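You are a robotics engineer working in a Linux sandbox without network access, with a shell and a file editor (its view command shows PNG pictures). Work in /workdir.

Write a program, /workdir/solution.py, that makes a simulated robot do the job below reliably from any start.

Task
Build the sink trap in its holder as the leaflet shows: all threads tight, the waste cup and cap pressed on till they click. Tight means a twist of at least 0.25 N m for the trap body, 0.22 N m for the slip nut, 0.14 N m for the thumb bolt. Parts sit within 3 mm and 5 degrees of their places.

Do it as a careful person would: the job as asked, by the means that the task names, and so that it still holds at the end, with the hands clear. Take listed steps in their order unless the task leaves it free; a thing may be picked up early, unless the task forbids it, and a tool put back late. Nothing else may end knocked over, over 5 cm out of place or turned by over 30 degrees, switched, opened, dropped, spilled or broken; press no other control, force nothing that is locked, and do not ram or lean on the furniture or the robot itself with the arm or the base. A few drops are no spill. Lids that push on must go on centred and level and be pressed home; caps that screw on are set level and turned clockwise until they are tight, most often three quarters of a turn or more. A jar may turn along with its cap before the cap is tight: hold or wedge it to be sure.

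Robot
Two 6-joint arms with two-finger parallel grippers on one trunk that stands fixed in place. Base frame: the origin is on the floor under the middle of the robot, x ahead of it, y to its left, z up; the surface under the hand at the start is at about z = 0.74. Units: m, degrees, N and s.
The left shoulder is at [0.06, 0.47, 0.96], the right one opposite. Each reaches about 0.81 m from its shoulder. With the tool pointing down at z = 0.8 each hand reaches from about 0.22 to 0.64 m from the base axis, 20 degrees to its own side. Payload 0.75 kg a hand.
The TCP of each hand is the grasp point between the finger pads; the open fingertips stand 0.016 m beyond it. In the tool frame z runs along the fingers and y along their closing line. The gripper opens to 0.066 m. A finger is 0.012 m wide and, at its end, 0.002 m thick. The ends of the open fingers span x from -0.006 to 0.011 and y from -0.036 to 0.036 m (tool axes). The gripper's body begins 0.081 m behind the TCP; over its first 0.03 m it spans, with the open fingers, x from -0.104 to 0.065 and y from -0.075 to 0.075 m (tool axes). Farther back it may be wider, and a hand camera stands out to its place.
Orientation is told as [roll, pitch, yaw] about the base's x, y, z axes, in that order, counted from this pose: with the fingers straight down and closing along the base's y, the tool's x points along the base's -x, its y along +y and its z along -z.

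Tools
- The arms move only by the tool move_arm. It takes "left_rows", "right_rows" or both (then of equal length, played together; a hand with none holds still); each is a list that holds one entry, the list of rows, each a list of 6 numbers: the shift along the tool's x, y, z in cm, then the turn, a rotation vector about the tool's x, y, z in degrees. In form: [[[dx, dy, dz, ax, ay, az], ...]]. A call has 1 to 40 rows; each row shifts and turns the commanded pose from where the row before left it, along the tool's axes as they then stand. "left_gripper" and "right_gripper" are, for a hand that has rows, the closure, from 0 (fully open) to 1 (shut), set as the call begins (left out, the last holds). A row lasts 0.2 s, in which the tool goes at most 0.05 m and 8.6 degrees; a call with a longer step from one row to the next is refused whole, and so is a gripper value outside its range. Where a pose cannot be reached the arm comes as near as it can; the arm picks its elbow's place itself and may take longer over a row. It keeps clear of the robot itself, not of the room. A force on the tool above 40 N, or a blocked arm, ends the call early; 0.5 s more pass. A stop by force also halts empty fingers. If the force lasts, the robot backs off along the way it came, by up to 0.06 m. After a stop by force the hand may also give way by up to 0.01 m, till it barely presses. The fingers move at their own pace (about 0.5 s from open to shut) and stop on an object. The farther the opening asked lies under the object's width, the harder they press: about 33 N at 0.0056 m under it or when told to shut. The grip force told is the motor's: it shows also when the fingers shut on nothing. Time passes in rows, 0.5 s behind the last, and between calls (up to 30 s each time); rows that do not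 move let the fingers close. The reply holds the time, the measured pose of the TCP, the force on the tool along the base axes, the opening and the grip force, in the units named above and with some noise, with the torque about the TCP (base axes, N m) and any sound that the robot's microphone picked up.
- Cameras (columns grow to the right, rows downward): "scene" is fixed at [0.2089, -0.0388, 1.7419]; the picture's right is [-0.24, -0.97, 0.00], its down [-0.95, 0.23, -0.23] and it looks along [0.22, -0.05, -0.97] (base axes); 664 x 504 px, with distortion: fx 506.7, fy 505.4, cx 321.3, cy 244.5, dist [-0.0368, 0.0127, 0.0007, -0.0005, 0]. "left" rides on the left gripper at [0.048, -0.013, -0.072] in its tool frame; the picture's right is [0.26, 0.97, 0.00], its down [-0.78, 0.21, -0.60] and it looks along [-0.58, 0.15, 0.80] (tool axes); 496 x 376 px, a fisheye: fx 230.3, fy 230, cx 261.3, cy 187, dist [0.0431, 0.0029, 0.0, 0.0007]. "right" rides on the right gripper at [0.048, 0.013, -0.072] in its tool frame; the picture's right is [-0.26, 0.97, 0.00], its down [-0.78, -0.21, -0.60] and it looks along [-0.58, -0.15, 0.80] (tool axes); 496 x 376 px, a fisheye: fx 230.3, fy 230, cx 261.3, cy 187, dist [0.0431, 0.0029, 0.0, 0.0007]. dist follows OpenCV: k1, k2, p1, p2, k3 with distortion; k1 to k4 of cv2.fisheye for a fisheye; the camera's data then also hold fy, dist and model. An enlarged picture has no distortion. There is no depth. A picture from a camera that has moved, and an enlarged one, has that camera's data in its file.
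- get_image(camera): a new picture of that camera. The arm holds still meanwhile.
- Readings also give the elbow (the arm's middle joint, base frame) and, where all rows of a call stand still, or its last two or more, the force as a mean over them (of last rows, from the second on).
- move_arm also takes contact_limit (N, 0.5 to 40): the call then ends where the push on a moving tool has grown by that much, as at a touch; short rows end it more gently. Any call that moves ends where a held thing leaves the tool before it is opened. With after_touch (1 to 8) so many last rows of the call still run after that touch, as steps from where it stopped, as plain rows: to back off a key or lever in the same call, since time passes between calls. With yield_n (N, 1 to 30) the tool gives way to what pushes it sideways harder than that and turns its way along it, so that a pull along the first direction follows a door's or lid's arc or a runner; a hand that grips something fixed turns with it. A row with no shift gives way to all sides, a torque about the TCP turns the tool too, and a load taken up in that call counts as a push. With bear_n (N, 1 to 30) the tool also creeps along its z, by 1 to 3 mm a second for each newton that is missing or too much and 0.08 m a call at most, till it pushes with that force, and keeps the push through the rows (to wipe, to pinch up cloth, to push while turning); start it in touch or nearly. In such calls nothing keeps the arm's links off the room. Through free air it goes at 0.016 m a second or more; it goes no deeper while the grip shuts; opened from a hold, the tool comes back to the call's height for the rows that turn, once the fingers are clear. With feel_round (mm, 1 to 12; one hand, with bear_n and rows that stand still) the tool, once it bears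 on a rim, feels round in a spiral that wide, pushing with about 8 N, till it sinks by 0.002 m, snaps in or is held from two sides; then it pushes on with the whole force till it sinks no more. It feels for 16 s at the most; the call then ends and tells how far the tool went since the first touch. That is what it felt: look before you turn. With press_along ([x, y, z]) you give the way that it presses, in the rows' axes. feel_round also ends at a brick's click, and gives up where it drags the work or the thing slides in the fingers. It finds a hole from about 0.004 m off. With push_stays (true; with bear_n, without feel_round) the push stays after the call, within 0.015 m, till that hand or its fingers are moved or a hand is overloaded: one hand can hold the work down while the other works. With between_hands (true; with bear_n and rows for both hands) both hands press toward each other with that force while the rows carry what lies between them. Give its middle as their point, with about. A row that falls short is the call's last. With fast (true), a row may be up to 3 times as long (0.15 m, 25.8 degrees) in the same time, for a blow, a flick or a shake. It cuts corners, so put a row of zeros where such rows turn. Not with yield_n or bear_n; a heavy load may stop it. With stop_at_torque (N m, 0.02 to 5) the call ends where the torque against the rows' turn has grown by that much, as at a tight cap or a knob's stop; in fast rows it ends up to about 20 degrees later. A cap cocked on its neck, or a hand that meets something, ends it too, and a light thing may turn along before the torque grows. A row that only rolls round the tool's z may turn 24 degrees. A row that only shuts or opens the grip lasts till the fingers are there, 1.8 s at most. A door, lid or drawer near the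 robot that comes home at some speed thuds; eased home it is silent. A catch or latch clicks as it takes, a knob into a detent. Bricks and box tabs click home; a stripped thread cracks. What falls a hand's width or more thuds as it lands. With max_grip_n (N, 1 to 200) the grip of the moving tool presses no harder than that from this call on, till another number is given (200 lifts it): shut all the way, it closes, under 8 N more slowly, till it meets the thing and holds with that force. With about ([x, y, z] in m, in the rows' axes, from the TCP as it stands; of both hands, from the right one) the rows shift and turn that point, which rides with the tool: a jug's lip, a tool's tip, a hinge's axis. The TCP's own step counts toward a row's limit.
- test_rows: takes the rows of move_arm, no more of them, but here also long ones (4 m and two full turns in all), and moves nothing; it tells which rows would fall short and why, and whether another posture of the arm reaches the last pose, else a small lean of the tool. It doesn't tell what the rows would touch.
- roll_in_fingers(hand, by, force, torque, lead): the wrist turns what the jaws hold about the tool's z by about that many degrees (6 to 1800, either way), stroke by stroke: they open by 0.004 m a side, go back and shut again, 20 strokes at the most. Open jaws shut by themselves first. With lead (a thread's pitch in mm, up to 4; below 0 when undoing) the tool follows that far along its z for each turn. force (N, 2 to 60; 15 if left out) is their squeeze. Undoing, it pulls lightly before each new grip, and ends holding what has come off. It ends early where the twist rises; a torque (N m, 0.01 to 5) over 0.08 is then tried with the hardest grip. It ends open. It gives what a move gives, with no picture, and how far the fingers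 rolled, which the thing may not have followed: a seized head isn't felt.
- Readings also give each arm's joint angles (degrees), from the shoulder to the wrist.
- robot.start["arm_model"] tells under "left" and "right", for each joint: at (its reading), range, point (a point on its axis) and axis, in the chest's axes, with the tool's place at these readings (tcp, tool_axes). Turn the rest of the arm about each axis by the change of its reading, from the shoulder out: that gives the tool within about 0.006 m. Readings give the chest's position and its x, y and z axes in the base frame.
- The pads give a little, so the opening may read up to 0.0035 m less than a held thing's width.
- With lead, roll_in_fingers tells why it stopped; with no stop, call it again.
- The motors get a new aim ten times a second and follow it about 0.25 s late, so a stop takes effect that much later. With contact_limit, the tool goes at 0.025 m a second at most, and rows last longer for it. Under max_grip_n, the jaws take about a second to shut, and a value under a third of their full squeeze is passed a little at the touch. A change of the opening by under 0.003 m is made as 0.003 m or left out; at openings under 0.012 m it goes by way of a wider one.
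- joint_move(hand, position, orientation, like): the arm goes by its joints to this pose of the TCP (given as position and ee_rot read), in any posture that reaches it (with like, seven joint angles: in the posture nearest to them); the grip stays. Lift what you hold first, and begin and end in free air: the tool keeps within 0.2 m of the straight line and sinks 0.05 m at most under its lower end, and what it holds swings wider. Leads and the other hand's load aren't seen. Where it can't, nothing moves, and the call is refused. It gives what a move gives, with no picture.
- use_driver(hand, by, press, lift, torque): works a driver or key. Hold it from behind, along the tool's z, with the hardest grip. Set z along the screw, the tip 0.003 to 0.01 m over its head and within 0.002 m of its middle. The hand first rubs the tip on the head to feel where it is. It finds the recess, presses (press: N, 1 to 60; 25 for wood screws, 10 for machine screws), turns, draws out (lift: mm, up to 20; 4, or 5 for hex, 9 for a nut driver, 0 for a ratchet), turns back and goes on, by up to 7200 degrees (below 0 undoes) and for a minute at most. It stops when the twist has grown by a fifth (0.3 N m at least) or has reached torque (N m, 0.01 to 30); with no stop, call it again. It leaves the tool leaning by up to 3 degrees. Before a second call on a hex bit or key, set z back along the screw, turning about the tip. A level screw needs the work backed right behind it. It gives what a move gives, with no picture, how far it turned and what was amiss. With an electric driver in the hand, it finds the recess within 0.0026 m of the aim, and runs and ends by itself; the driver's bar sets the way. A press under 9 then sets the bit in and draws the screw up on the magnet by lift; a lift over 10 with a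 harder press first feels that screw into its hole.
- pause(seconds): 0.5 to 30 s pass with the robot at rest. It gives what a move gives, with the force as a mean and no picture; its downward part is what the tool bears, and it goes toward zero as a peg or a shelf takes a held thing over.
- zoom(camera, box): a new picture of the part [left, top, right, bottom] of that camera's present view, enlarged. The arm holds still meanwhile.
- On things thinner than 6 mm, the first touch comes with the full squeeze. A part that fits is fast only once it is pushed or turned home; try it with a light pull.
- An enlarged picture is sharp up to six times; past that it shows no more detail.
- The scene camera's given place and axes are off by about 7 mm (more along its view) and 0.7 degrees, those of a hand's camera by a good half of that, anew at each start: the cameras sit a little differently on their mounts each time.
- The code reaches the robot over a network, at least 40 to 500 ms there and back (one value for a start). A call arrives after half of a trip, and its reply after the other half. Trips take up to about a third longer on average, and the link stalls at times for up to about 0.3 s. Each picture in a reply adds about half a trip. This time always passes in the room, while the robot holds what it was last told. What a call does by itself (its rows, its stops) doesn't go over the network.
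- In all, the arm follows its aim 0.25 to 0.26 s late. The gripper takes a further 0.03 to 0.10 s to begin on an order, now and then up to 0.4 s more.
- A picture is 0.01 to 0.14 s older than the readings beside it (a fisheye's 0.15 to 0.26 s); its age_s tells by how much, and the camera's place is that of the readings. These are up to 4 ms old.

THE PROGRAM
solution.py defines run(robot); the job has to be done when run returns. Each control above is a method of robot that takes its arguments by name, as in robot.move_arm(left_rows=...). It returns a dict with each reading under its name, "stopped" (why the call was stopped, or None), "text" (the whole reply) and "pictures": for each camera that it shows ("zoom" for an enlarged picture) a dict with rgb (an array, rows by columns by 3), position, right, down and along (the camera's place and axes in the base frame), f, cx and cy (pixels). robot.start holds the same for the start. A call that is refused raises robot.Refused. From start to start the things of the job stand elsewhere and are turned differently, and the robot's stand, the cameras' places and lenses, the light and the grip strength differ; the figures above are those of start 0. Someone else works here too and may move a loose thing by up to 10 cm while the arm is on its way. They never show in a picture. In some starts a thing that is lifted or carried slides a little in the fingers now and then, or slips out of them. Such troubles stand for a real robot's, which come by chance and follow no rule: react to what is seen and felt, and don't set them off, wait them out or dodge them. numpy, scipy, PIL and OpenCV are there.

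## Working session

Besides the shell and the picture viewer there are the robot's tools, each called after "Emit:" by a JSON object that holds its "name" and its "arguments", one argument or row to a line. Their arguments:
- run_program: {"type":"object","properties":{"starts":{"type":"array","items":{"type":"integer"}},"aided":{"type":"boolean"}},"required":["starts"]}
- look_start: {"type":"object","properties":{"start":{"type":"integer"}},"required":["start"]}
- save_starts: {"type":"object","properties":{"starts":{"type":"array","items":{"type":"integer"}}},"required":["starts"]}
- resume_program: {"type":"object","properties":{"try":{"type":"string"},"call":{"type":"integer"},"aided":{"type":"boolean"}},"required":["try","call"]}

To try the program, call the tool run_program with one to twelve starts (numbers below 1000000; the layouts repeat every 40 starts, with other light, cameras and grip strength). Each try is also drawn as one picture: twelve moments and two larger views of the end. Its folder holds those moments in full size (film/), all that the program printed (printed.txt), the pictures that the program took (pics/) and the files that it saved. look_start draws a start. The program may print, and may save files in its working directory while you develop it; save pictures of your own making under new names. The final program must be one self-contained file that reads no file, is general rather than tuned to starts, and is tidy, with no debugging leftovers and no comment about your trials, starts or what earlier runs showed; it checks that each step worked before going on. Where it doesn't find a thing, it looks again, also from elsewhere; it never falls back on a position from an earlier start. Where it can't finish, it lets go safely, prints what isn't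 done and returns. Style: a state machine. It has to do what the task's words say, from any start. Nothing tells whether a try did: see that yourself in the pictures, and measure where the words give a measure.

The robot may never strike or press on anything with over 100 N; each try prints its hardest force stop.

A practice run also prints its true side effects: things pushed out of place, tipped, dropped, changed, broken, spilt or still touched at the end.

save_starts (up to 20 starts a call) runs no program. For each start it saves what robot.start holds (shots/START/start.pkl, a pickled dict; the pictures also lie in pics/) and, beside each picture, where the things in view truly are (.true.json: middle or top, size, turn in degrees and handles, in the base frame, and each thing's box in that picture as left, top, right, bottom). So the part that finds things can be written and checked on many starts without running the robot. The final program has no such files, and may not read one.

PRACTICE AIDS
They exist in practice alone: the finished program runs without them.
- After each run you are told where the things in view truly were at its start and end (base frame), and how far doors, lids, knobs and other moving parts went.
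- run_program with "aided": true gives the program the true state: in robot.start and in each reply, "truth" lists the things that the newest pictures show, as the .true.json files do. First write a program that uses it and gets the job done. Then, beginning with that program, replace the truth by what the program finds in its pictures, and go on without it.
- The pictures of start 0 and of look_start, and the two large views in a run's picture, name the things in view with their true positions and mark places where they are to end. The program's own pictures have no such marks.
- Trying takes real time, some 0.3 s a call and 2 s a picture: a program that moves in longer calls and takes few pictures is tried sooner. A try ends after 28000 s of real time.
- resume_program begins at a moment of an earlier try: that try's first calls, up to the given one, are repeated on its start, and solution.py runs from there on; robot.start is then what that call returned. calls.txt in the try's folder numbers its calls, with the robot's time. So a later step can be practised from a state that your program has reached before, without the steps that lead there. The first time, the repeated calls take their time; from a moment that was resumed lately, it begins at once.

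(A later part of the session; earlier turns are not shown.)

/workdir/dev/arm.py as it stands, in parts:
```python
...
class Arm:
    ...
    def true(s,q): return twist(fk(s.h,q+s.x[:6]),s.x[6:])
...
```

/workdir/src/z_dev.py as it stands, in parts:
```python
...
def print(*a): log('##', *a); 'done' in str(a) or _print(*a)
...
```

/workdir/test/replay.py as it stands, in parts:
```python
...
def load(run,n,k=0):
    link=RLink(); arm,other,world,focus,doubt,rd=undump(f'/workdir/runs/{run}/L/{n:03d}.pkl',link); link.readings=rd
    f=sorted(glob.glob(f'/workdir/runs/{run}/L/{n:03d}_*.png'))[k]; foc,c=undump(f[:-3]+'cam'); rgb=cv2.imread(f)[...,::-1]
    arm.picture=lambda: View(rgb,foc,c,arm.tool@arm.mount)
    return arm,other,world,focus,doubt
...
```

View /tmp/m1.png

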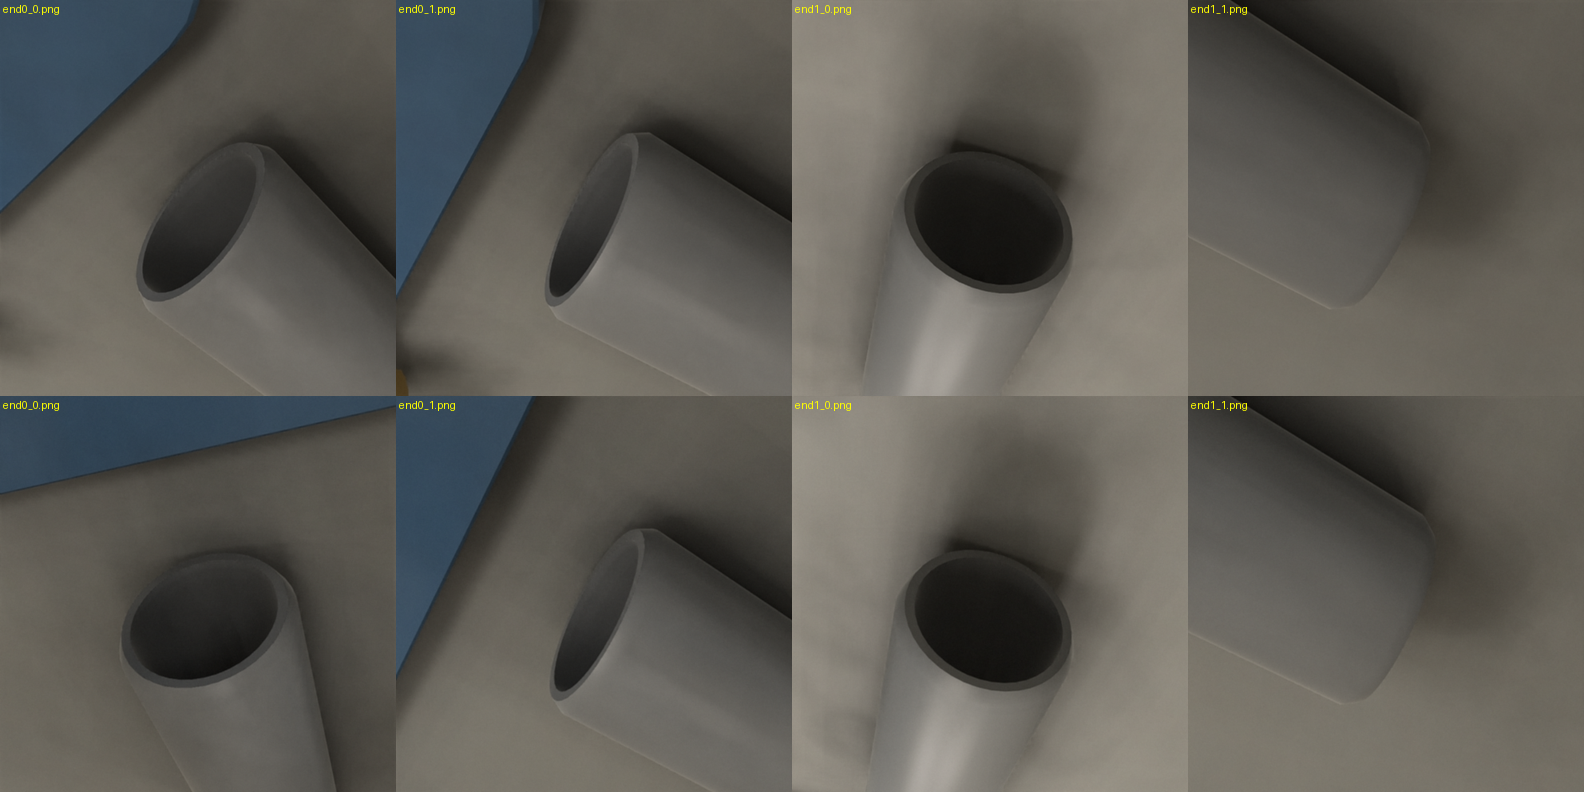

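View /tmp/m.png

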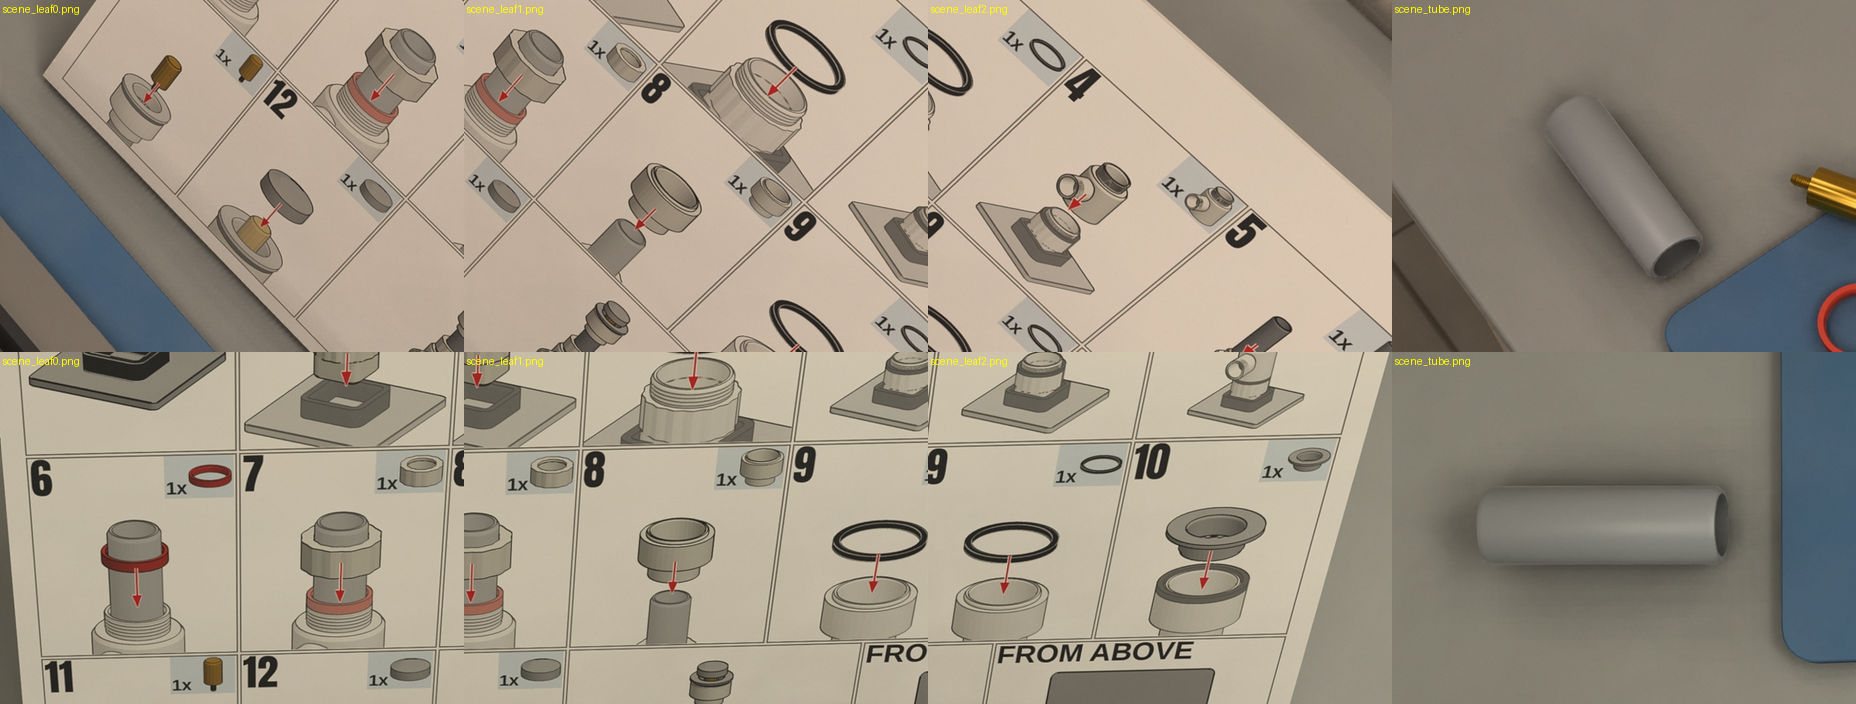

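```bash
cd /workdir; cat runs/035_start19/out.txt | grep -a "^end\|dip tube"; python3 - <<'E'
import cv2,numpy as np
ims=[cv2.imread(f'runs/035_start{s}/L/scene_tube.png') for s in (14,19)]
print([i.shape for i in ims])
o=[]
for i in ims:
    g=i.astype(np.float32); g=np.clip((g-60)*2.2,0,255).astype(np.uint8)
    o.append(cv2.resize(g,None,fx=1.5,fy=1.5,interpolation=cv2.INTER_CUBIC))
cv2.imwrite('/tmp/m.png',np.hstack(o))
E
grep -n "tube" src/e_parts.py src/b_shapes.py
```

```text
prepare [dip tube] call 0 t0.0 real 0 cpu 0
survey [dip tube] call 4 t5.5 real 6 cpu 0
    dip tube err[ 0.4  0.3  0.1] tilt 90/90
end 0 0 left [ 0.4  0.2  0.8] [ 254.9  100.8] 56.33052706241516 846.4
end 0 1 left [ 0.4  0.2  0.8] [ 265.5   88.1] 45.93952396064583 1012.2
end 1 0 left [ 0.4  0.3  0.8] [ 261.8   94. ] 57.98816132954617 805.9
end 1 1 left [ 0.4  0.3  0.8] [ 257.2   89.3] 46.39271550388825 1005.6
[(504, 664, 3), (504, 664, 3)]
src/e_parts.py:84:    Part("dip tube", DIP_TUBE, "pale", "set", 126, 91, 91,
src/b_shapes.py:43:    tubes: (bore, radius, z0, z1); boxes: (x0, x1, y0, y1, z0, z1); hulls: planes; kids: (pose, Shape).
src/b_shapes.py:46:    def __init__(self, lines=(), flanks=(), tubes=(), boxes=(), hulls=(), kids=()):
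src/b_shapes.py:51:        self.tubes = np.reshape(tubes, (-1, 4)) * MM
src/b_shapes.py:60:        rings = [rim(radius, z, count=36)[0] for _, radius, z0, z1 in self.tubes
src/b_shapes.py:67:        return np.vstack([rim((bore + radius) / 2, (z0 + z1) / 2, count=12)[0] for bore, radius, z0, z1 in self.tubes])
src/b_shapes.py:71:        corners = np.vstack([self.skin if len(self.tubes) else np.zeros((0, 3)), *self.boxes.transpose(0, 2, 1)])
src/b_shapes.py:77:        return Shape(tubes=self.tubes * (0, 1, 1, 1) / MM + (0, 2, -2, 2),
src/b_shapes.py:100:        bore, radius, z0, z1 = self.tubes.T[:, :, None]
src/b_shapes.py:120:                for bore, radius, z0, z1 in self.tubes]
src/b_shapes.py:159:    tubes=[(21, 27.5, 22.2, 44), (21, 24, 44, 55), (21, 22.65, 55, 56), (0, 21, 0, 22.2)],
src/b_shapes.py:161:SEALING_RING = Shape(lines=rims((24.5, 0), (24.5, 3.8), (28.5, 0), (28.5, 3.8)), tubes=[(24.5, 28.5, 0, 3.8)])
src/b_shapes.py:162:OUTLET = Shape(lines=rims((15.3, 57.8), (13, 57.8)), flanks=[(15.3, 30.5, 55.5)], tubes=[(13, 15.3, 26, 57.8)])
src/b_shapes.py:166:    tubes=[(25.3, 28.5, 0, 52.1), (16.4, 26.4, 52, 55.1), (16.4, 20, 55, 67), (16.4, 19, 67, 68)],
src/b_shapes.py:171:    tubes=[(12.9, 15.85, 1.5, 93.5), (12.9, 14.6, 0, 95)])
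src/b_shapes.py:172:RED_WASHER = Shape(lines=rims((17.2, 0), (17.2, 7), (20, 0), (20, 7)), tubes=[(17.2, 20, 0, 7)])
src/b_shapes.py:176:    tubes=[(20.5, 23.6, 0, 20), (16.35, 21, 17, 20)])
src/b_shapes.py:180:    tubes=[(16, 19.8, 0, 15.2), (20.5, 28.5, 15.2, 38), (20.5, 22.6, 38, 41), (0, 22, 15, 18)])
src/b_shapes.py:184:    tubes=[(18.3, 30, 15, 17), (18.3, 19, 0, 15), (0, 19, 0, 2)])
src/b_shapes.py:188:    tubes=[(0, 9.6, 12, 40), (0, 8, 40, 42), (0, 2.9, 1, 12)])
src/b_shapes.py:192:    tubes=[(0, 21, 0, 11.2), (0, 15, 11.2, 12.5), (0, 6, 12.5, 13.8)])
```

View /tmp/m.png

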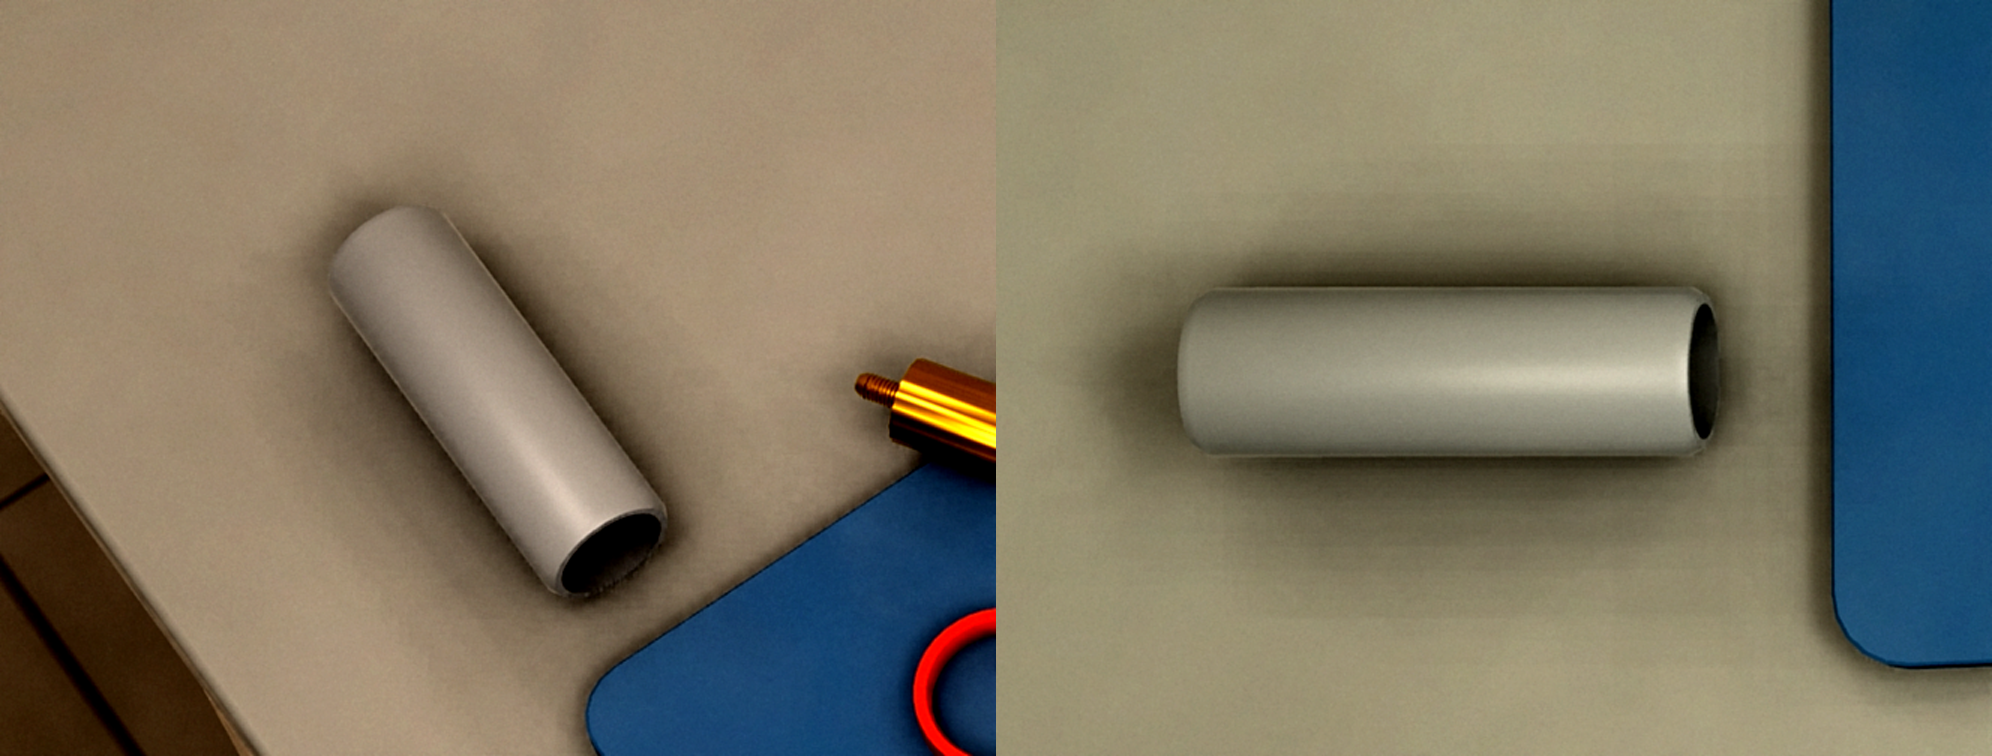

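```bash
cd /workdir; ls shots | wc -l; python3 - <<'E'
import json,glob,numpy as np
for s in range(40):
    fs=glob.glob(f'shots/{s}/pics/*scene*.true.json')
    if not fs: print(s,'none'); continue
    T=json.load(open(fs[0]))
    T=T if isinstance(T,list) else T.get('things',T)
    for t in T:
        if 'tube' in t['name']:
            print(s,{k:v for k,v in t.items() if k not in('name','box')})
E
```

```text
40
0 {'centre': [0.344, -0.081, 0.795], 'size': [0.031, 0.031, 0.095], 'yaw': 86.0, 'tilt': 0, 'foot_top_z': [0.748, 0.843]}
1 {'centre': [0.439, 0.196, 0.795], 'size': [0.031, 0.031, 0.095], 'yaw': -115.0, 'tilt': 0, 'foot_top_z': [0.748, 0.843]}
2 {'centre': [0.396, 0.191, 0.795], 'size': [0.031, 0.031, 0.095], 'yaw': 28.0, 'tilt': 0, 'foot_top_z': [0.748, 0.843]}
3 {'centre': [0.441, 0.171, 0.795], 'size': [0.031, 0.031, 0.095], 'yaw': 176.0, 'tilt': 0, 'foot_top_z': [0.748, 0.843]}
4 {'centre': [0.338, 0.184, 0.795], 'size': [0.031, 0.031, 0.095], 'yaw': -66.0, 'tilt': 0, 'foot_top_z': [0.748, 0.843]}
5 {'centre': [0.459, 0.206, 0.795], 'size': [0.031, 0.031, 0.095], 'yaw': 100.0, 'tilt': 0, 'foot_top_z': [0.748, 0.843]}
6 {'centre': [0.372, 0.155, 0.795], 'size': [0.031, 0.031, 0.095], 'yaw': -94.0, 'tilt': 0, 'foot_top_z': [0.748, 0.843]}
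7 {'centre': [0.401, 0.087, 0.795], 'size': [0.031, 0.031, 0.095], 'yaw': -88.0, 'tilt': 0, 'foot_top_z': [0.748, 0.843]}
8 {'centre': [0.391, 0.297, 0.795], 'size': [0.031, 0.031, 0.095], 'yaw': -128.0, 'tilt': 0, 'foot_top_z': [0.748, 0.843]}
9 {'centre': [0.303, -0.026, 0.795], 'size': [0.031, 0.031, 0.095], 'yaw': 100.0, 'tilt': 0, 'foot_top_z': [0.748, 0.843]}
10 {'centre': [0.282, -0.102, 0.795], 'size': [0.031, 0.031, 0.095], 'yaw': -84.0, 'tilt': 0, 'foot_top_z': [0.748, 0.843]}
11 {'centre': [0.347, 0.121, 0.795], 'size': [0.031, 0.031, 0.095], 'yaw': 69.0, 'tilt': 0, 'foot_top_z': [0.748, 0.843]}
12 {'centre': [0.31, 0.159, 0.795], 'size': [0.031, 0.031, 0.095], 'yaw': -108.0, 'tilt': 0, 'foot_top_z': [0.748, 0.843]}
13 {'centre': [0.367, -0.139, 0.795], 'size': [0.031, 0.031, 0.095], 'yaw': 180.0, 'tilt': 0, 'foot_top_z': [0.748, 0.843]}
14 {'centre': [0.357, 0.217, 0.756], 'size': [0.031, 0.031, 0.095], 'yaw': 179.0, 'tilt': 90, 'foot_top_z': [0.735, 0.776]}
15 {'centre': [0.375, 0.169, 0.795], 'size': [0.031, 0.031, 0.095], 'yaw': 75.0, 'tilt': 0, 'foot_top_z': [0.748, 0.843]}
16 {'centre': [0.379, 0.191, 0.795], 'size': [0.031, 0.031, 0.095], 'yaw': 76.0, 'tilt': 0, 'foot_top_z': [0.748, 0.843]}
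17 {'centre': [0.293, -0.058, 0.795], 'size': [0.031, 0.031, 0.095], 'yaw': -105.0, 'tilt': 0, 'foot_top_z': [0.748, 0.843]}
18 {'centre': [0.402, 0.318, 0.756], 'size': [0.031, 0.031, 0.095], 'yaw': -178.0, 'tilt': 90, 'foot_top_z': [0.735, 0.776]}
19 {'centre': [0.386, 0.22, 0.756], 'size': [0.031, 0.031, 0.095], 'yaw': -92.0, 'tilt': 90, 'foot_top_z': [0.74, 0.771]}
20 {'centre': [0.306, -0.08, 0.795], 'size': [0.031, 0.031, 0.095], 'yaw': -144.0, 'tilt': 0, 'foot_top_z': [0.748, 0.843]}
21 {'centre': [0.367, 0.243, 0.795], 'size': [0.031, 0.031, 0.095], 'yaw': 51.0, 'tilt': 0, 'foot_top_z': [0.748, 0.843]}
22 {'centre': [0.339, 0.131, 0.795], 'size': [0.031, 0.031, 0.095], 'yaw': -160.0, 'tilt': 0, 'foot_top_z': [0.748, 0.843]}
23 {'centre': [0.368, 0.008, 0.795], 'size': [0.031, 0.031, 0.095], 'yaw': 0.0, 'tilt': 0, 'foot_top_z': [0.748, 0.843]}
24 {'centre': [0.451, 0.227, 0.795], 'size': [0.031, 0.031, 0.095], 'yaw': -100.0, 'tilt': 0, 'foot_top_z': [0.748, 0.843]}
25 {'centre': [0.485, 0.217, 0.756], 'size': [0.031, 0.031, 0.095], 'yaw': 1.0, 'tilt': 90, 'foot_top_z': [0.735, 0.777]}
26 {'centre': [0.422, 0.041, 0.795], 'size': [0.031, 0.031, 0.095], 'yaw': 12.0, 'tilt': 0, 'foot_top_z': [0.748, 0.843]}
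27 {'centre': [0.396, 0.055, 0.795], 'size': [0.031, 0.031, 0.095], 'yaw': -179.0, 'tilt': 0, 'foot_top_z': [0.748, 0.843]}
28 {'centre': [0.355, 0.249, 0.795], 'size': [0.031, 0.031, 0.095], 'yaw': -107.0, 'tilt': 0, 'foot_top_z': [0.748, 0.843]}
29 {'centre': [0.346, 0.22, 0.795], 'size': [0.031, 0.031, 0.095], 'yaw': -122.0, 'tilt': 0, 'foot_top_z': [0.748, 0.843]}
30 {'centre': [0.443, 0.195, 0.795], 'size': [0.031, 0.031, 0.095], 'yaw': -72.0, 'tilt': 0, 'foot_top_z': [0.748, 0.843]}
31 {'centre': [0.403, 0.124, 0.795], 'size': [0.031, 0.031, 0.095], 'yaw': -16.0, 'tilt': 0, 'foot_top_z': [0.748, 0.843]}
32 {'centre': [0.368, 0.137, 0.795], 'size': [0.031, 0.031, 0.095], 'yaw': -40.0, 'tilt': 0, 'foot_top_z': [0.748, 0.843]}
33 {'centre': [0.351, 0.123, 0.795], 'size': [0.031, 0.031, 0.095], 'yaw': -146.0, 'tilt': 0, 'foot_top_z': [0.748, 0.843]}
34 {'centre': [0.284, -0.013, 0.795], 'size': [0.031, 0.031, 0.095], 'yaw': 28.0, 'tilt': 0, 'foot_top_z': [0.748, 0.843]}
35 {'centre': [0.347, 0.12, 0.795], 'size': [0.031, 0.031, 0.095], 'yaw': -22.0, 'tilt': 0, 'foot_top_z': [0.748, 0.843]}
36 {'centre': [0.347, -0.067, 0.795], 'size': [0.031, 0.031, 0.095], 'yaw': 145.0, 'tilt': 0, 'foot_top_z': [0.748, 0.843]}
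37 {'centre': [0.411, 0.244, 0.795], 'size': [0.031, 0.031, 0.095], 'yaw': -139.0, 'tilt': 0, 'foot_top_z': [0.748, 0.843]}
38 {'centre': [0.392, 0.209, 0.795], 'size': [0.031, 0.031, 0.095], 'yaw': 170.0, 'tilt': 0, 'foot_top_z': [0.748, 0.843]}
39 {'centre': [0.397, 0.144, 0.795], 'size': [0.031, 0.031, 0.095], 'yaw': 107.0, 'tilt': 0, 'foot_top_z': [0.748, 0.843]}
```

```bash
cd /workdir; cat src/a_geometry.py src/b_shapes.py
```

```text
"""Builds the sink trap in its holder, part by part, in the order of the leaflet.

The scene camera finds the board and the loose parts. Each part is then picked and put in under
the eye of a hand camera: outline models are fitted to its pictures, which also tells where the
soft arm really is. The state machine in `Job` runs the steps and recovers from setbacks.

Lengths are metres and angles radians, except in the tables, which are in millimetres and degrees.
Poses are 4 x 4 matrices. A twist is a rotation vector followed by a translation.
"""
from contextlib import suppress
from dataclasses import dataclass
from functools import cache, cached_property, partial
from itertools import permutations, product
from operator import itemgetter

import cv2
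import numpy as np

MM = 1e-3
DEG = np.pi / 180
UP = np.array([0.0, 0.0, 1.0])


class Setback(Exception):
    """A step did not go as planned."""


# ---------------------------------------------------------------------------------------- geometry

def shift(x=0.0, y=0.0, z=0.0):
    """A translation; array arguments give a stack of them."""
    offset = np.stack(np.broadcast_arrays(x, y, z), -1)
    pose = np.tile(np.eye(4), offset.shape[:-1] + (1, 1))
    pose[..., :3, 3] = offset
    return pose


def rotation(axis, angle):
    """A turn about a coordinate axis; an array of angles gives a stack of them."""
    i, j = (axis + 1) % 3, (axis + 2) % 3
    pose = np.tile(np.eye(4), np.shape(angle) + (1, 1))
    pose[..., i, i] = pose[..., j, j] = np.cos(angle)
    pose[..., j, i] = np.sin(angle)
    pose[..., i, j] = -np.sin(angle)
    return pose


rx, ry, rz = (partial(rotation, axis) for axis in range(3))
inverse = np.linalg.inv


def norm(vectors):
    return np.linalg.norm(vectors, axis=-1)


def unit(vectors):
    return vectors / (norm(vectors)[..., None] + 1e-12)


def wrap(angle):
    return (angle + np.pi) % (2 * np.pi) - np.pi


def circle(count):
    return np.arange(count) * 2 * np.pi / count


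def apply(pose, points):
    """Points (or one point) carried by a pose (or by a stack of poses)."""
    if np.ndim(points) == 1:
        return pose[..., :3, :3] @ points + pose[..., :3, 3]
    return points @ np.swapaxes(pose[..., :3, :3], -1, -2) + pose[..., None, :3, 3]


def twisted(pose, twist, pivot=None):
    """The pose turned about the pivot (its own origin by default) and then shifted."""
    pivot = pose[:3, 3] if pivot is None else pivot
    motion = np.eye(4)
    motion[:3, :3] = cv2.Rodrigues(np.array(twist[:3], float))[0]
    motion[:3, 3] = pivot - motion[:3, :3] @ pivot + twist[3:]
    return motion @ pose


def twist_between(start, end):
    turn = end[:3, :3] @ start[:3, :3].T
    axis = np.array([turn[2, 1] - turn[1, 2], turn[0, 2] - turn[2, 0], turn[1, 0] - turn[0, 1]]) / 2
    return np.r_[unit(axis) * np.arctan2(norm(axis), (np.trace(turn) - 1) / 2), end[:3, 3] - start[:3, 3]]


def lever(arm):
    """Carries a twist over to a point that lies `arm` from its pivot."""
    matrix = np.eye(6)
    matrix[3:, :3] = np.cross(np.eye(3), arm).T
    return matrix


def yaw_of(pose):
    return np.arctan2(pose[1, 0] - pose[0, 1], pose[0, 0] + pose[1, 1])


def tilt_of(pose):
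    return np.arccos(np.clip(pose[..., 2, 2], -1, 1))


def raised(pose, height):
    return shift(z=height) @ pose


def backed(tool, distance):
    return tool @ shift(z=-distance)


def spun_like(pose, other):
    """The pose turned about its own z axis to come nearest to the other."""
    return pose @ rz(yaw_of(inverse(pose) @ other))


# -------------------------------------------------------------------------------------- kinematics

SHOULDERS = {"left": np.array([0.06, 0.47, 0.9601]), "right": np.array([0.06, -0.47, 0.9601])}
JOINT_SIGNS = {"left": np.array([-1, 1, 1, -1, 1, -1]), "right": np.ones(6)}
JOINT_AXES = (2, 1, 1, 0, 1, 0)
ELBOW_OFFSET, UPPER_ARM, FOREARM, HAND = 0.05955, 0.3, 0.3, 0.1998
LINK_MASSES = np.array([0.0, 0.79, 0.32, 0.41, 0.115, 0.6])
LINK_CENTRES = np.array([(0, 0, 0), (20, 0, 260), (105, 0, 0), (-49, 7, 0), (47, 0, 11), (110, 0, 15)]) * MM
POINTING_DOWN = ry(np.pi)
FLANGE = shift(x=HAND) @ ry(np.pi / 2)
PAD = np.array([3.6, 0.0, 12.0]) * MM  # the point between the fingertips that holds a part


def link_frames(side, joints):
    """The frames of the six links, each with its origin on its joint's axis."""
    q = np.moveaxis(joints, -1, 0)
    frames = [shift(*SHOULDERS[side]) @ rz(q[0])]
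    for step in (ry(q[1]), shift(ELBOW_OFFSET, 0, UPPER_ARM) @ ry(q[2] - np.pi / 2),
                 shift(x=FOREARM) @ rx(q[3]), ry(q[4]), rx(q[5])):
        frames.append(frames[-1] @ step)
    return frames


def forward(side, joints):
    return link_frames(side, joints)[-1] @ FLANGE


def backward(side, tool):
    """Joint angles with the elbow up and the wrist bent down; NaN where the pose is out of reach."""
    wrist = tool[..., :3, 3] - HAND * tool[..., :3, 2] - SHOULDERS[side]
    reach, upper = norm(wrist), np.hypot(ELBOW_OFFSET, UPPER_ARM)
    crank = np.arctan2(ELBOW_OFFSET, UPPER_ARM)
    with np.errstate(invalid="ignore"):
        lift = np.arccos((upper ** 2 + reach ** 2 - FOREARM ** 2) / (2 * upper * reach))
        elbow = np.arccos((reach ** 2 - upper ** 2 - FOREARM ** 2) / (2 * upper * FOREARM)) + crank
    waist = np.arctan2(wrist[..., 1], wrist[..., 0])
    shoulder = np.arctan2(norm(wrist[..., :2]), wrist[..., 2]) - lift - crank
    m = ry(np.pi / 2 - shoulder - elbow) @ rz(-waist) @ tool @ ry(-np.pi / 2)
    return np.stack([waist, shoulder, elbow, np.arctan2(m[..., 1, 0], -m[..., 2, 0]),
                     np.arccos(np.clip(m[..., 0, 0], -1, 1)), np.arctan2(m[..., 0, 1], m[..., 0, 2])], -1)


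def jacobian(side, joints, point):
    """The twist of the hand about a point for a unit turn of each joint."""
    frames = link_frames(side, joints)
    axes = np.array([frame[:3, axis] for frame, axis in zip(frames, JOINT_AXES)])
    return np.c_[axes, np.cross(axes, point - np.array(frames)[:, :3, 3])].T


def gravity_torques(side, joints):
    frames = link_frames(side, joints)
    moments = [mass * apply(frame, centre) for frame, centre, mass in zip(frames, LINK_CENTRES, LINK_MASSES)]
    torques = [(np.cross(sum(moments[j:]) - LINK_MASSES[j:].sum() * frame[..., :3, 3], -9.81 * UP)
                * frame[..., :3, axis]).sum(-1) for j, (frame, axis) in enumerate(zip(frames, JOINT_AXES))]
    return np.stack(torques, -1)


def strain(joints):
    """How awkward a posture is: 0 if easy, infinite if stretched, singular or near a joint's end."""
    waist, shoulder, elbow, roll, bend, spin = np.moveaxis(np.asarray(joints) / DEG, -1, 0)
    allowed = ((abs(waist) < 120) & (shoulder > -70) & (shoulder < 66) & (elbow > 28) & (elbow < 165)
               & (abs(roll) < 162) & (bend > 17) & (bend < 118) & (abs(spin) < 163))
    excess = [(62 - elbow) / 14, (32 - bend) / 10, (abs(roll) - 90) / 50, (abs(spin) - 130) / 40]
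    return np.where(allowed, (np.maximum(excess, 0) ** 2).sum(0), np.inf)


def hand_pose(heading, pitch, flip=0.0):
    """The tool with its pad at the origin, leaning by `pitch` to point along `heading`.

    The hand camera rides on the low side, or on the high side with a flip of half a turn.
    """
    return rz(heading) @ ry(-pitch) @ POINTING_DOWN @ rz(flip) @ shift(*-PAD)


# ------------------------------------------------------------------------------------------ shapes

def rim(radius, z, ripple=0.0, count=72):
    """Points and tangents of a level circle, with twelve flutes if it has a ripple."""
    angle = circle(count) + np.pi / count
    phase = (angle * 6 / np.pi) % 1 - 0.5
    out = np.c_[np.cos(angle), np.sin(angle), 0 * angle]
    points = out * (radius + ripple * (4 * abs(phase) - 1))[:, None] + z * UP
    return points, unit(np.cross(UP, out) * radius + out * (ripple * np.sign(phase) * 24 / np.pi)[:, None])


def frame_line(x0, x1, y0, y1, radius, z, count):
    """Points and tangents of a level rectangle with round corners."""
    centres = [(x1 - radius, y1 - radius, z), (x0 + radius, y1 - radius, z),
               (x0 + radius, y0 + radius, z), (x1 - radius, y0 + radius, z)]
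    points, outs = [], []
    for k, centre in enumerate(centres):
        angle = (k + np.r_[0.17, 0.5, 0.83, np.ones(count)]) * np.pi / 2
        along = np.r_[0, 0, 0, (np.arange(count) + 0.5) / count]
        outs.append(np.c_[np.cos(angle), np.sin(angle), 0 * angle])
        points.append(centre + radius * outs[-1] + np.outer(along, np.subtract(centres[(k + 1) % 4], centre)))
    return np.vstack(points), np.cross(UP, np.vstack(outs))


def square(half, radius, z, count):
    return frame_line(-half, half, -half, half, radius, z, count)


def convex_faces(corners):
    """The planes (normal, distance) that bound the convex hull of a few points."""
    corners = np.array(corners, float)
    a, b, c = corners[np.indices((len(corners),) * 3).reshape(3, -1)]
    normals = unit(np.cross(b - a, c - a))
    planes = np.c_[normals, (normals * a).sum(1)]
    outer = (norm(normals) > 0.5) & ((corners @ normals.T).max(0) < planes[:, 3] + 1e-6)
    return np.unique(planes[outer].round(4), axis=0)


class Shape:
    """A rigid model in millimetres: the edges that show in a picture and the solids behind them.

    lines: (points, tangents) of sharp edges; flanks: (radius, z0, z1) of round walls seen in profile;
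    tubes: (bore, radius, z0, z1); boxes: (x0, x1, y0, y1, z0, z1); hulls: planes; kids: (pose, Shape).
    """

    def __init__(self, lines=(), flanks=(), tubes=(), boxes=(), hulls=(), kids=()):
        self.points = np.vstack([np.zeros((0, 3))] + [points for points, _ in lines]) * MM
        self.tangents = np.vstack([np.zeros((0, 3))] + [tangents for _, tangents in lines])
        self.labels = np.repeat(np.arange(len(lines)), [len(points) for points, _ in lines])
        self.flanks = np.reshape(flanks, (-1, 3)) * MM
        self.tubes = np.reshape(tubes, (-1, 4)) * MM
        self.boxes = np.reshape(boxes, (-1, 3, 2)) * MM
        self.hulls = [planes * (1, 1, 1, MM) for planes in hulls]
        self.hulls += [np.c_[np.r_[-np.eye(3), np.eye(3)], np.r_[-box[:, 0], box[:, 1]]] for box in self.boxes]
        self.kids = kids

    @cached_property
    def skin(self):
        """Points all over the round solids."""
        rings = [rim(radius, z, count=36)[0] for _, radius, z0, z1 in self.tubes
                 for z in np.linspace(z0, z1, 2 + int((z1 - z0) / (6 * MM)))]
        return np.vstack(rings + [apply(pose, kid.skin) for pose, kid in self.kids])

    @cached_property
    def core(self):
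        """A few points within the walls: wherever they show in a picture, the part's colour does."""
        return np.vstack([rim((bore + radius) / 2, (z0 + z1) / 2, count=12)[0] for bore, radius, z0, z1 in self.tubes])

    @cached_property
    def bounds(self):
        corners = np.vstack([self.skin if len(self.tubes) else np.zeros((0, 3)), *self.boxes.transpose(0, 2, 1)])
        return corners.min(0), corners.max(0)

    @cached_property
    def filled(self):
        """The shape without its bores, and a little larger."""
        return Shape(tubes=self.tubes * (0, 1, 1, 1) / MM + (0, 2, -2, 2),
                     kids=[(pose, kid.filled) for pose, kid in self.kids])

    def edges(self, eye):
        """Points, tangents and line labels of all the edges, for a camera at `eye`."""
        points, tangents, labels = [self.points], [self.tangents], [self.labels]
        for radius, z0, z1 in self.flanks:
            heights = np.linspace(z0, z1, max(3, round((z1 - z0) / (1.5 * MM))))
            for side in (1, -1):
                angle = np.arctan2(eye[1], eye[0]) + side * np.arccos(radius / max(radius, norm(eye[:2])))
                points.append(np.outer(heights, UP) + (radius * np.cos(angle), radius * np.sin(angle), 0))
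                tangents.append(np.tile(UP, (len(heights), 1)))
                labels.append(np.full(len(heights), 20 + len(labels)))
        for pose, kid in self.kids:
            kid_points, kid_tangents, kid_labels = kid.edges(apply(inverse(pose), eye))
            points.append(apply(pose, kid_points))
            tangents.append(kid_tangents @ pose[:3, :3].T)
            labels.append(kid_labels + 40)
        return np.vstack(points), np.vstack(tangents), np.concatenate(labels)

    def hides(self, points, eye, inset=0.25 * MM):
        """Which of the points lie behind a solid, seen from `eye`."""
        rays = eye - points + 1e-9
        bore, radius, z0, z1 = self.tubes.T[:, :, None]
        ends = np.sort([(z0 + inset - points[:, 2]) / rays[:, 2], (z1 - inset - points[:, 2]) / rays[:, 2]], 0)
        enter, leave = np.maximum(ends[0], 0), np.minimum(ends[1], 1)
        a, b, c = ((u[:, :2] * v[:, :2]).sum(1) for u, v in ((rays, rays), (rays, points), (points, points)))
        nearest, first, last = ((a * t + 2 * b) * t + c for t in (np.clip(-b / a, enter, leave), enter, leave))
        hidden = ((enter < leave) & (nearest < (radius - inset) ** 2)
                  & (np.maximum(first, last) > (bore + inset) ** 2)).any(0)
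        for planes in self.hulls:
            slope = planes[:, :3] @ rays.T + 1e-12
            cross = (planes[:, 3:] - inset - planes[:, :3] @ points.T) / slope
            hidden |= np.where(slope < 0, cross, 0).max(0, initial=0) < np.where(slope > 0, cross, 1).min(0, initial=1)
        for pose, kid in self.kids:
            hidden |= kid.hides(apply(inverse(pose), points), apply(inverse(pose), eye), inset)
        return hidden

    def distance(self, points):
        """Signed distance of the points from the solids."""
        x, y, z = points.T
        radial = np.hypot(x, y)
        gaps = [(np.maximum(radial - radius, bore - radial), np.maximum(z0 - z, z - z1))
                for bore, radius, z0, z1 in self.tubes]
        gaps += [[np.maximum(low - v, v - high) for v, (low, high) in zip((x, y, z), box)] for box in self.boxes]
        distances = [np.sqrt((np.maximum(gap, 0) ** 2).sum(0)) + np.minimum(np.max(gap, 0), 0) for gap in gaps]
        return np.min(distances + [kid.distance(apply(inverse(pose), points)) for pose, kid in self.kids], 0)


@dataclass(eq=False)
class Thing:
    name: str
    shape: Shape
    pose: np.ndarray


def rims(*sizes):
    return [rim(*size) for size in sizes]


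TABLE_TOP = 0.74
BOARD_TOP = TABLE_TOP + 8 * MM
BOARD_OUTLINE = (-175, 105, -265, 265)  # about the holder's place on it
RING_STANDS = ((-45, 125), (-45, -125))
BOARD = Shape(
    lines=[frame_line(*BOARD_OUTLINE, 15, z, 150) for z in (0, -7)],
    boxes=[(-174, 104, -264, 264, -8, 0)])
BOARD_FITTINGS = Shape(boxes=[(-137, -121, -58, -42, 0, 14)] + [
    (x - dx, x + dx, y - dy, y + dy, 0, 7.5) for x, y in RING_STANDS for dx, dy in ((31, 3), (3, 31))])
HOLDER = Shape(
    lines=[square(65, 6, 9.8, 50), square(30.5, 10, 28.1, 20), square(30.5, 10, 9.8, 20),
           square(24.5, 3, 28.1, 16), square(22.7, 1, 9.8, 16)],
    boxes=[(-64.5, 64.5, -64.5, 64.5, 0, 9.8), (22.7, 30.5, -28, 28, 9.8, 26), (-30.5, -22.7, -28, 28, 9.8, 26),
           (-28, 28, 22.7, 30.5, 9.8, 26), (-28, 28, -30.5, -22.7, 9.8, 26)])
ROBOT_STAND = Shape(boxes=[(-300, 200, -700, 700, 600, 830), (-50, 170, 380, 560, 830, 1010),
                           (-50, 170, -560, -380, 830, 1010)])
LEAFLET = Shape(lines=[frame_line(0, 297, -210, 210, 0.5, 0, 80)], boxes=[(0, 297, -210, 210, -12, -1)])
LEAFLET_PLACE = shift(145 * MM, 0, -7 * MM) @ ry(-63 * DEG)

SEDIMENT_CUP = Shape(
    lines=rims((21, 56), (22.65, 56), (28, 22.2, 0.5), (28, 44, 0.5)) + [square(21.3, 4, 0, 12)],
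    flanks=[(24, 45.5, 53.5), (28.35, 23, 42.5)],
    tubes=[(21, 27.5, 22.2, 44), (21, 24, 44, 55), (21, 22.65, 55, 56), (0, 21, 0, 22.2)],
    boxes=[(-21.3, 21.3, -19.3, 19.3, 0, 22.2), (-19.3, 19.3, -21.3, 21.3, 0, 22.2)])
SEALING_RING = Shape(lines=rims((24.5, 0), (24.5, 3.8), (28.5, 0), (28.5, 3.8)), tubes=[(24.5, 28.5, 0, 3.8)])
OUTLET = Shape(lines=rims((15.3, 57.8), (13, 57.8)), flanks=[(15.3, 30.5, 55.5)], tubes=[(13, 15.3, 26, 57.8)])
TRAP_BODY = Shape(
    lines=rims((28.5, 0), (25.3, 0), (28.5, 52.1), (26.4, 55.1), (19, 68), (16.4, 68)),
    flanks=[(28.5, 1.5, 51), (20, 57.5, 65.5)],
    tubes=[(25.3, 28.5, 0, 52.1), (16.4, 26.4, 52, 55.1), (16.4, 20, 55, 67), (16.4, 19, 67, 68)],
    kids=[(shift(z=36 * MM) @ ry(np.pi / 2), OUTLET)])
DIP_TUBE = Shape(
    lines=rims((12.9, 0), (14.6, 0), (15.85, 1.5), (15.85, 93.5), (14.6, 95), (12.9, 95)),
    flanks=[(15.85, 2.5, 92.5)],
    tubes=[(12.9, 15.85, 1.5, 93.5), (12.9, 14.6, 0, 95)])
RED_WASHER = Shape(lines=rims((17.2, 0), (17.2, 7), (20, 0), (20, 7)), tubes=[(17.2, 20, 0, 7)])
SLIP_NUT = Shape(
    lines=rims((24.1, 0, 0.5), (24.1, 20, 0.5), (16.1, 20, 0.25), (20.5, 0)),
    flanks=[(24.45, 1.5, 18.5)],
    tubes=[(20.5, 23.6, 0, 20), (16.35, 21, 17, 20)])
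WASTE_CUP = Shape(
    lines=rims((19.8, 0), (28.5, 15.2), (28.5, 38), (22.6, 41), (20.5, 41)),
    flanks=[(19.8, 1.5, 12.5), (28.5, 15.5, 36.5)],
    tubes=[(16, 19.8, 0, 15.2), (20.5, 28.5, 15.2, 38), (20.5, 22.6, 38, 41), (0, 22, 15, 18)])
STRAINER = Shape(
    lines=rims((30, 17), (18.3, 17), (30, 15), (19, 0)),
    flanks=[(19, 1.5, 13.5)],
    tubes=[(18.3, 30, 15, 17), (18.3, 19, 0, 15), (0, 19, 0, 2)])
THUMB_BOLT = Shape(
    lines=[rim(*size, count=32) for size in ((9.6, 12), (9.6, 40), (8, 42), (2, 0))],
    flanks=[(9.6, 12.5, 38.5), (2.9, 2.5, 9.5)],
    tubes=[(0, 9.6, 12, 40), (0, 8, 40, 42), (0, 2.9, 1, 12)])
WASTE_CAP = Shape(
    lines=rims((21, 0), (21, 11.2)),
    flanks=[(21, 1.5, 8.5)],
    tubes=[(0, 21, 0, 11.2), (0, 15, 11.2, 12.5), (0, 6, 12.5, 13.8)])

FINGER_FACES = convex_faces([
    (-1, 0, 16), (8, 0, 16), (-1, 3, 16), (8, 3, 16), (-24.5, 6.5, -48), (31.5, 6.5, -48), (-7, 13.4, -12),
    (14.3, 13.4, -12), (-14, 27, -40), (21, 27, -40), (-20, 7, -81), (27, 7, -81), (-18, 26, -81), (25, 26, -81)])


def gripper_shape(width):
    finger = FINGER_FACES + np.outer(FINGER_FACES[:, 1] * width / 2 / MM + 1, (0, 0, 0, 1))
    return Shape(hulls=[finger, finger * (1, -1, 1, 1)], boxes=[(-22, 24, -75, 75, -115, -81)])


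# Balls (x, y, z, radius) that stand in for the hand when paths are checked.
FINGER_BALLS = np.array([
    (-1, 0.5, 16, 0), (8, 0.5, 16, 0), (-1, 3, 16, 0), (8, 3, 16, 0), (-1, 4.5, 5, 3.5), (8, 4.5, 5, 3.5),
    (-3.5, 7.5, -7, 5.5), (11, 7.5, -7, 5.5), (-7, 12, -23, 8.5), (14, 12, -23, 8.5),
    (-11, 18, -43, 13), (18, 18, -43, 13), (-8, 19, -66, 15), (15, 19, -66, 15)]) * MM
PALM_BALLS = np.array(
    [(x, y, -97, 26) for x in (-8, 10) for y in (-58, -20, 20, 58)]
    + [(x, y, z, 26) for x in (-88, -52) for y in (-10, 10) for z in (-96, -124)]
    + [(50, y, z, 22) for y in (-16, 16) for z in (-78, -102)]
    + [(0, 0, z, 46) for z in (-140, -175, -210)]) * MM
LINK_RADIUS = 50 * MM


def hand_balls(width):
    finger = FINGER_BALLS + (0, width / 2, 0, 0)
    return np.vstack([finger, finger * (1, -1, 1, 1), PALM_BALLS])


def link_balls(side, joints):
    """Centres of the balls along the forearm and the upper arm."""
    frames = link_frames(side, joints)
    along = np.linspace(0.15, 1, 6)[:, None]
    return np.concatenate([apply(frames[2], (1 - along) * (FOREARM, 0, 0)),
                           apply(frames[1], along[4:] * (ELBOW_OFFSET, 0, UPPER_ARM))], -2)


class Balls:
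    """A shape made of balls, for distances alone."""

    def __init__(self, centres, radii):
        self.centres, self.radii = centres, radii
        self.bounds = (centres - radii[:, None]).min(0), (centres + radii[:, None]).max(0)

    def distance(self, points):
        squares = (points ** 2).sum(1)[:, None] - 2 * points @ self.centres.T + (self.centres ** 2).sum(1)
        return (np.sqrt(abs(squares)) - self.radii).min(1)
```

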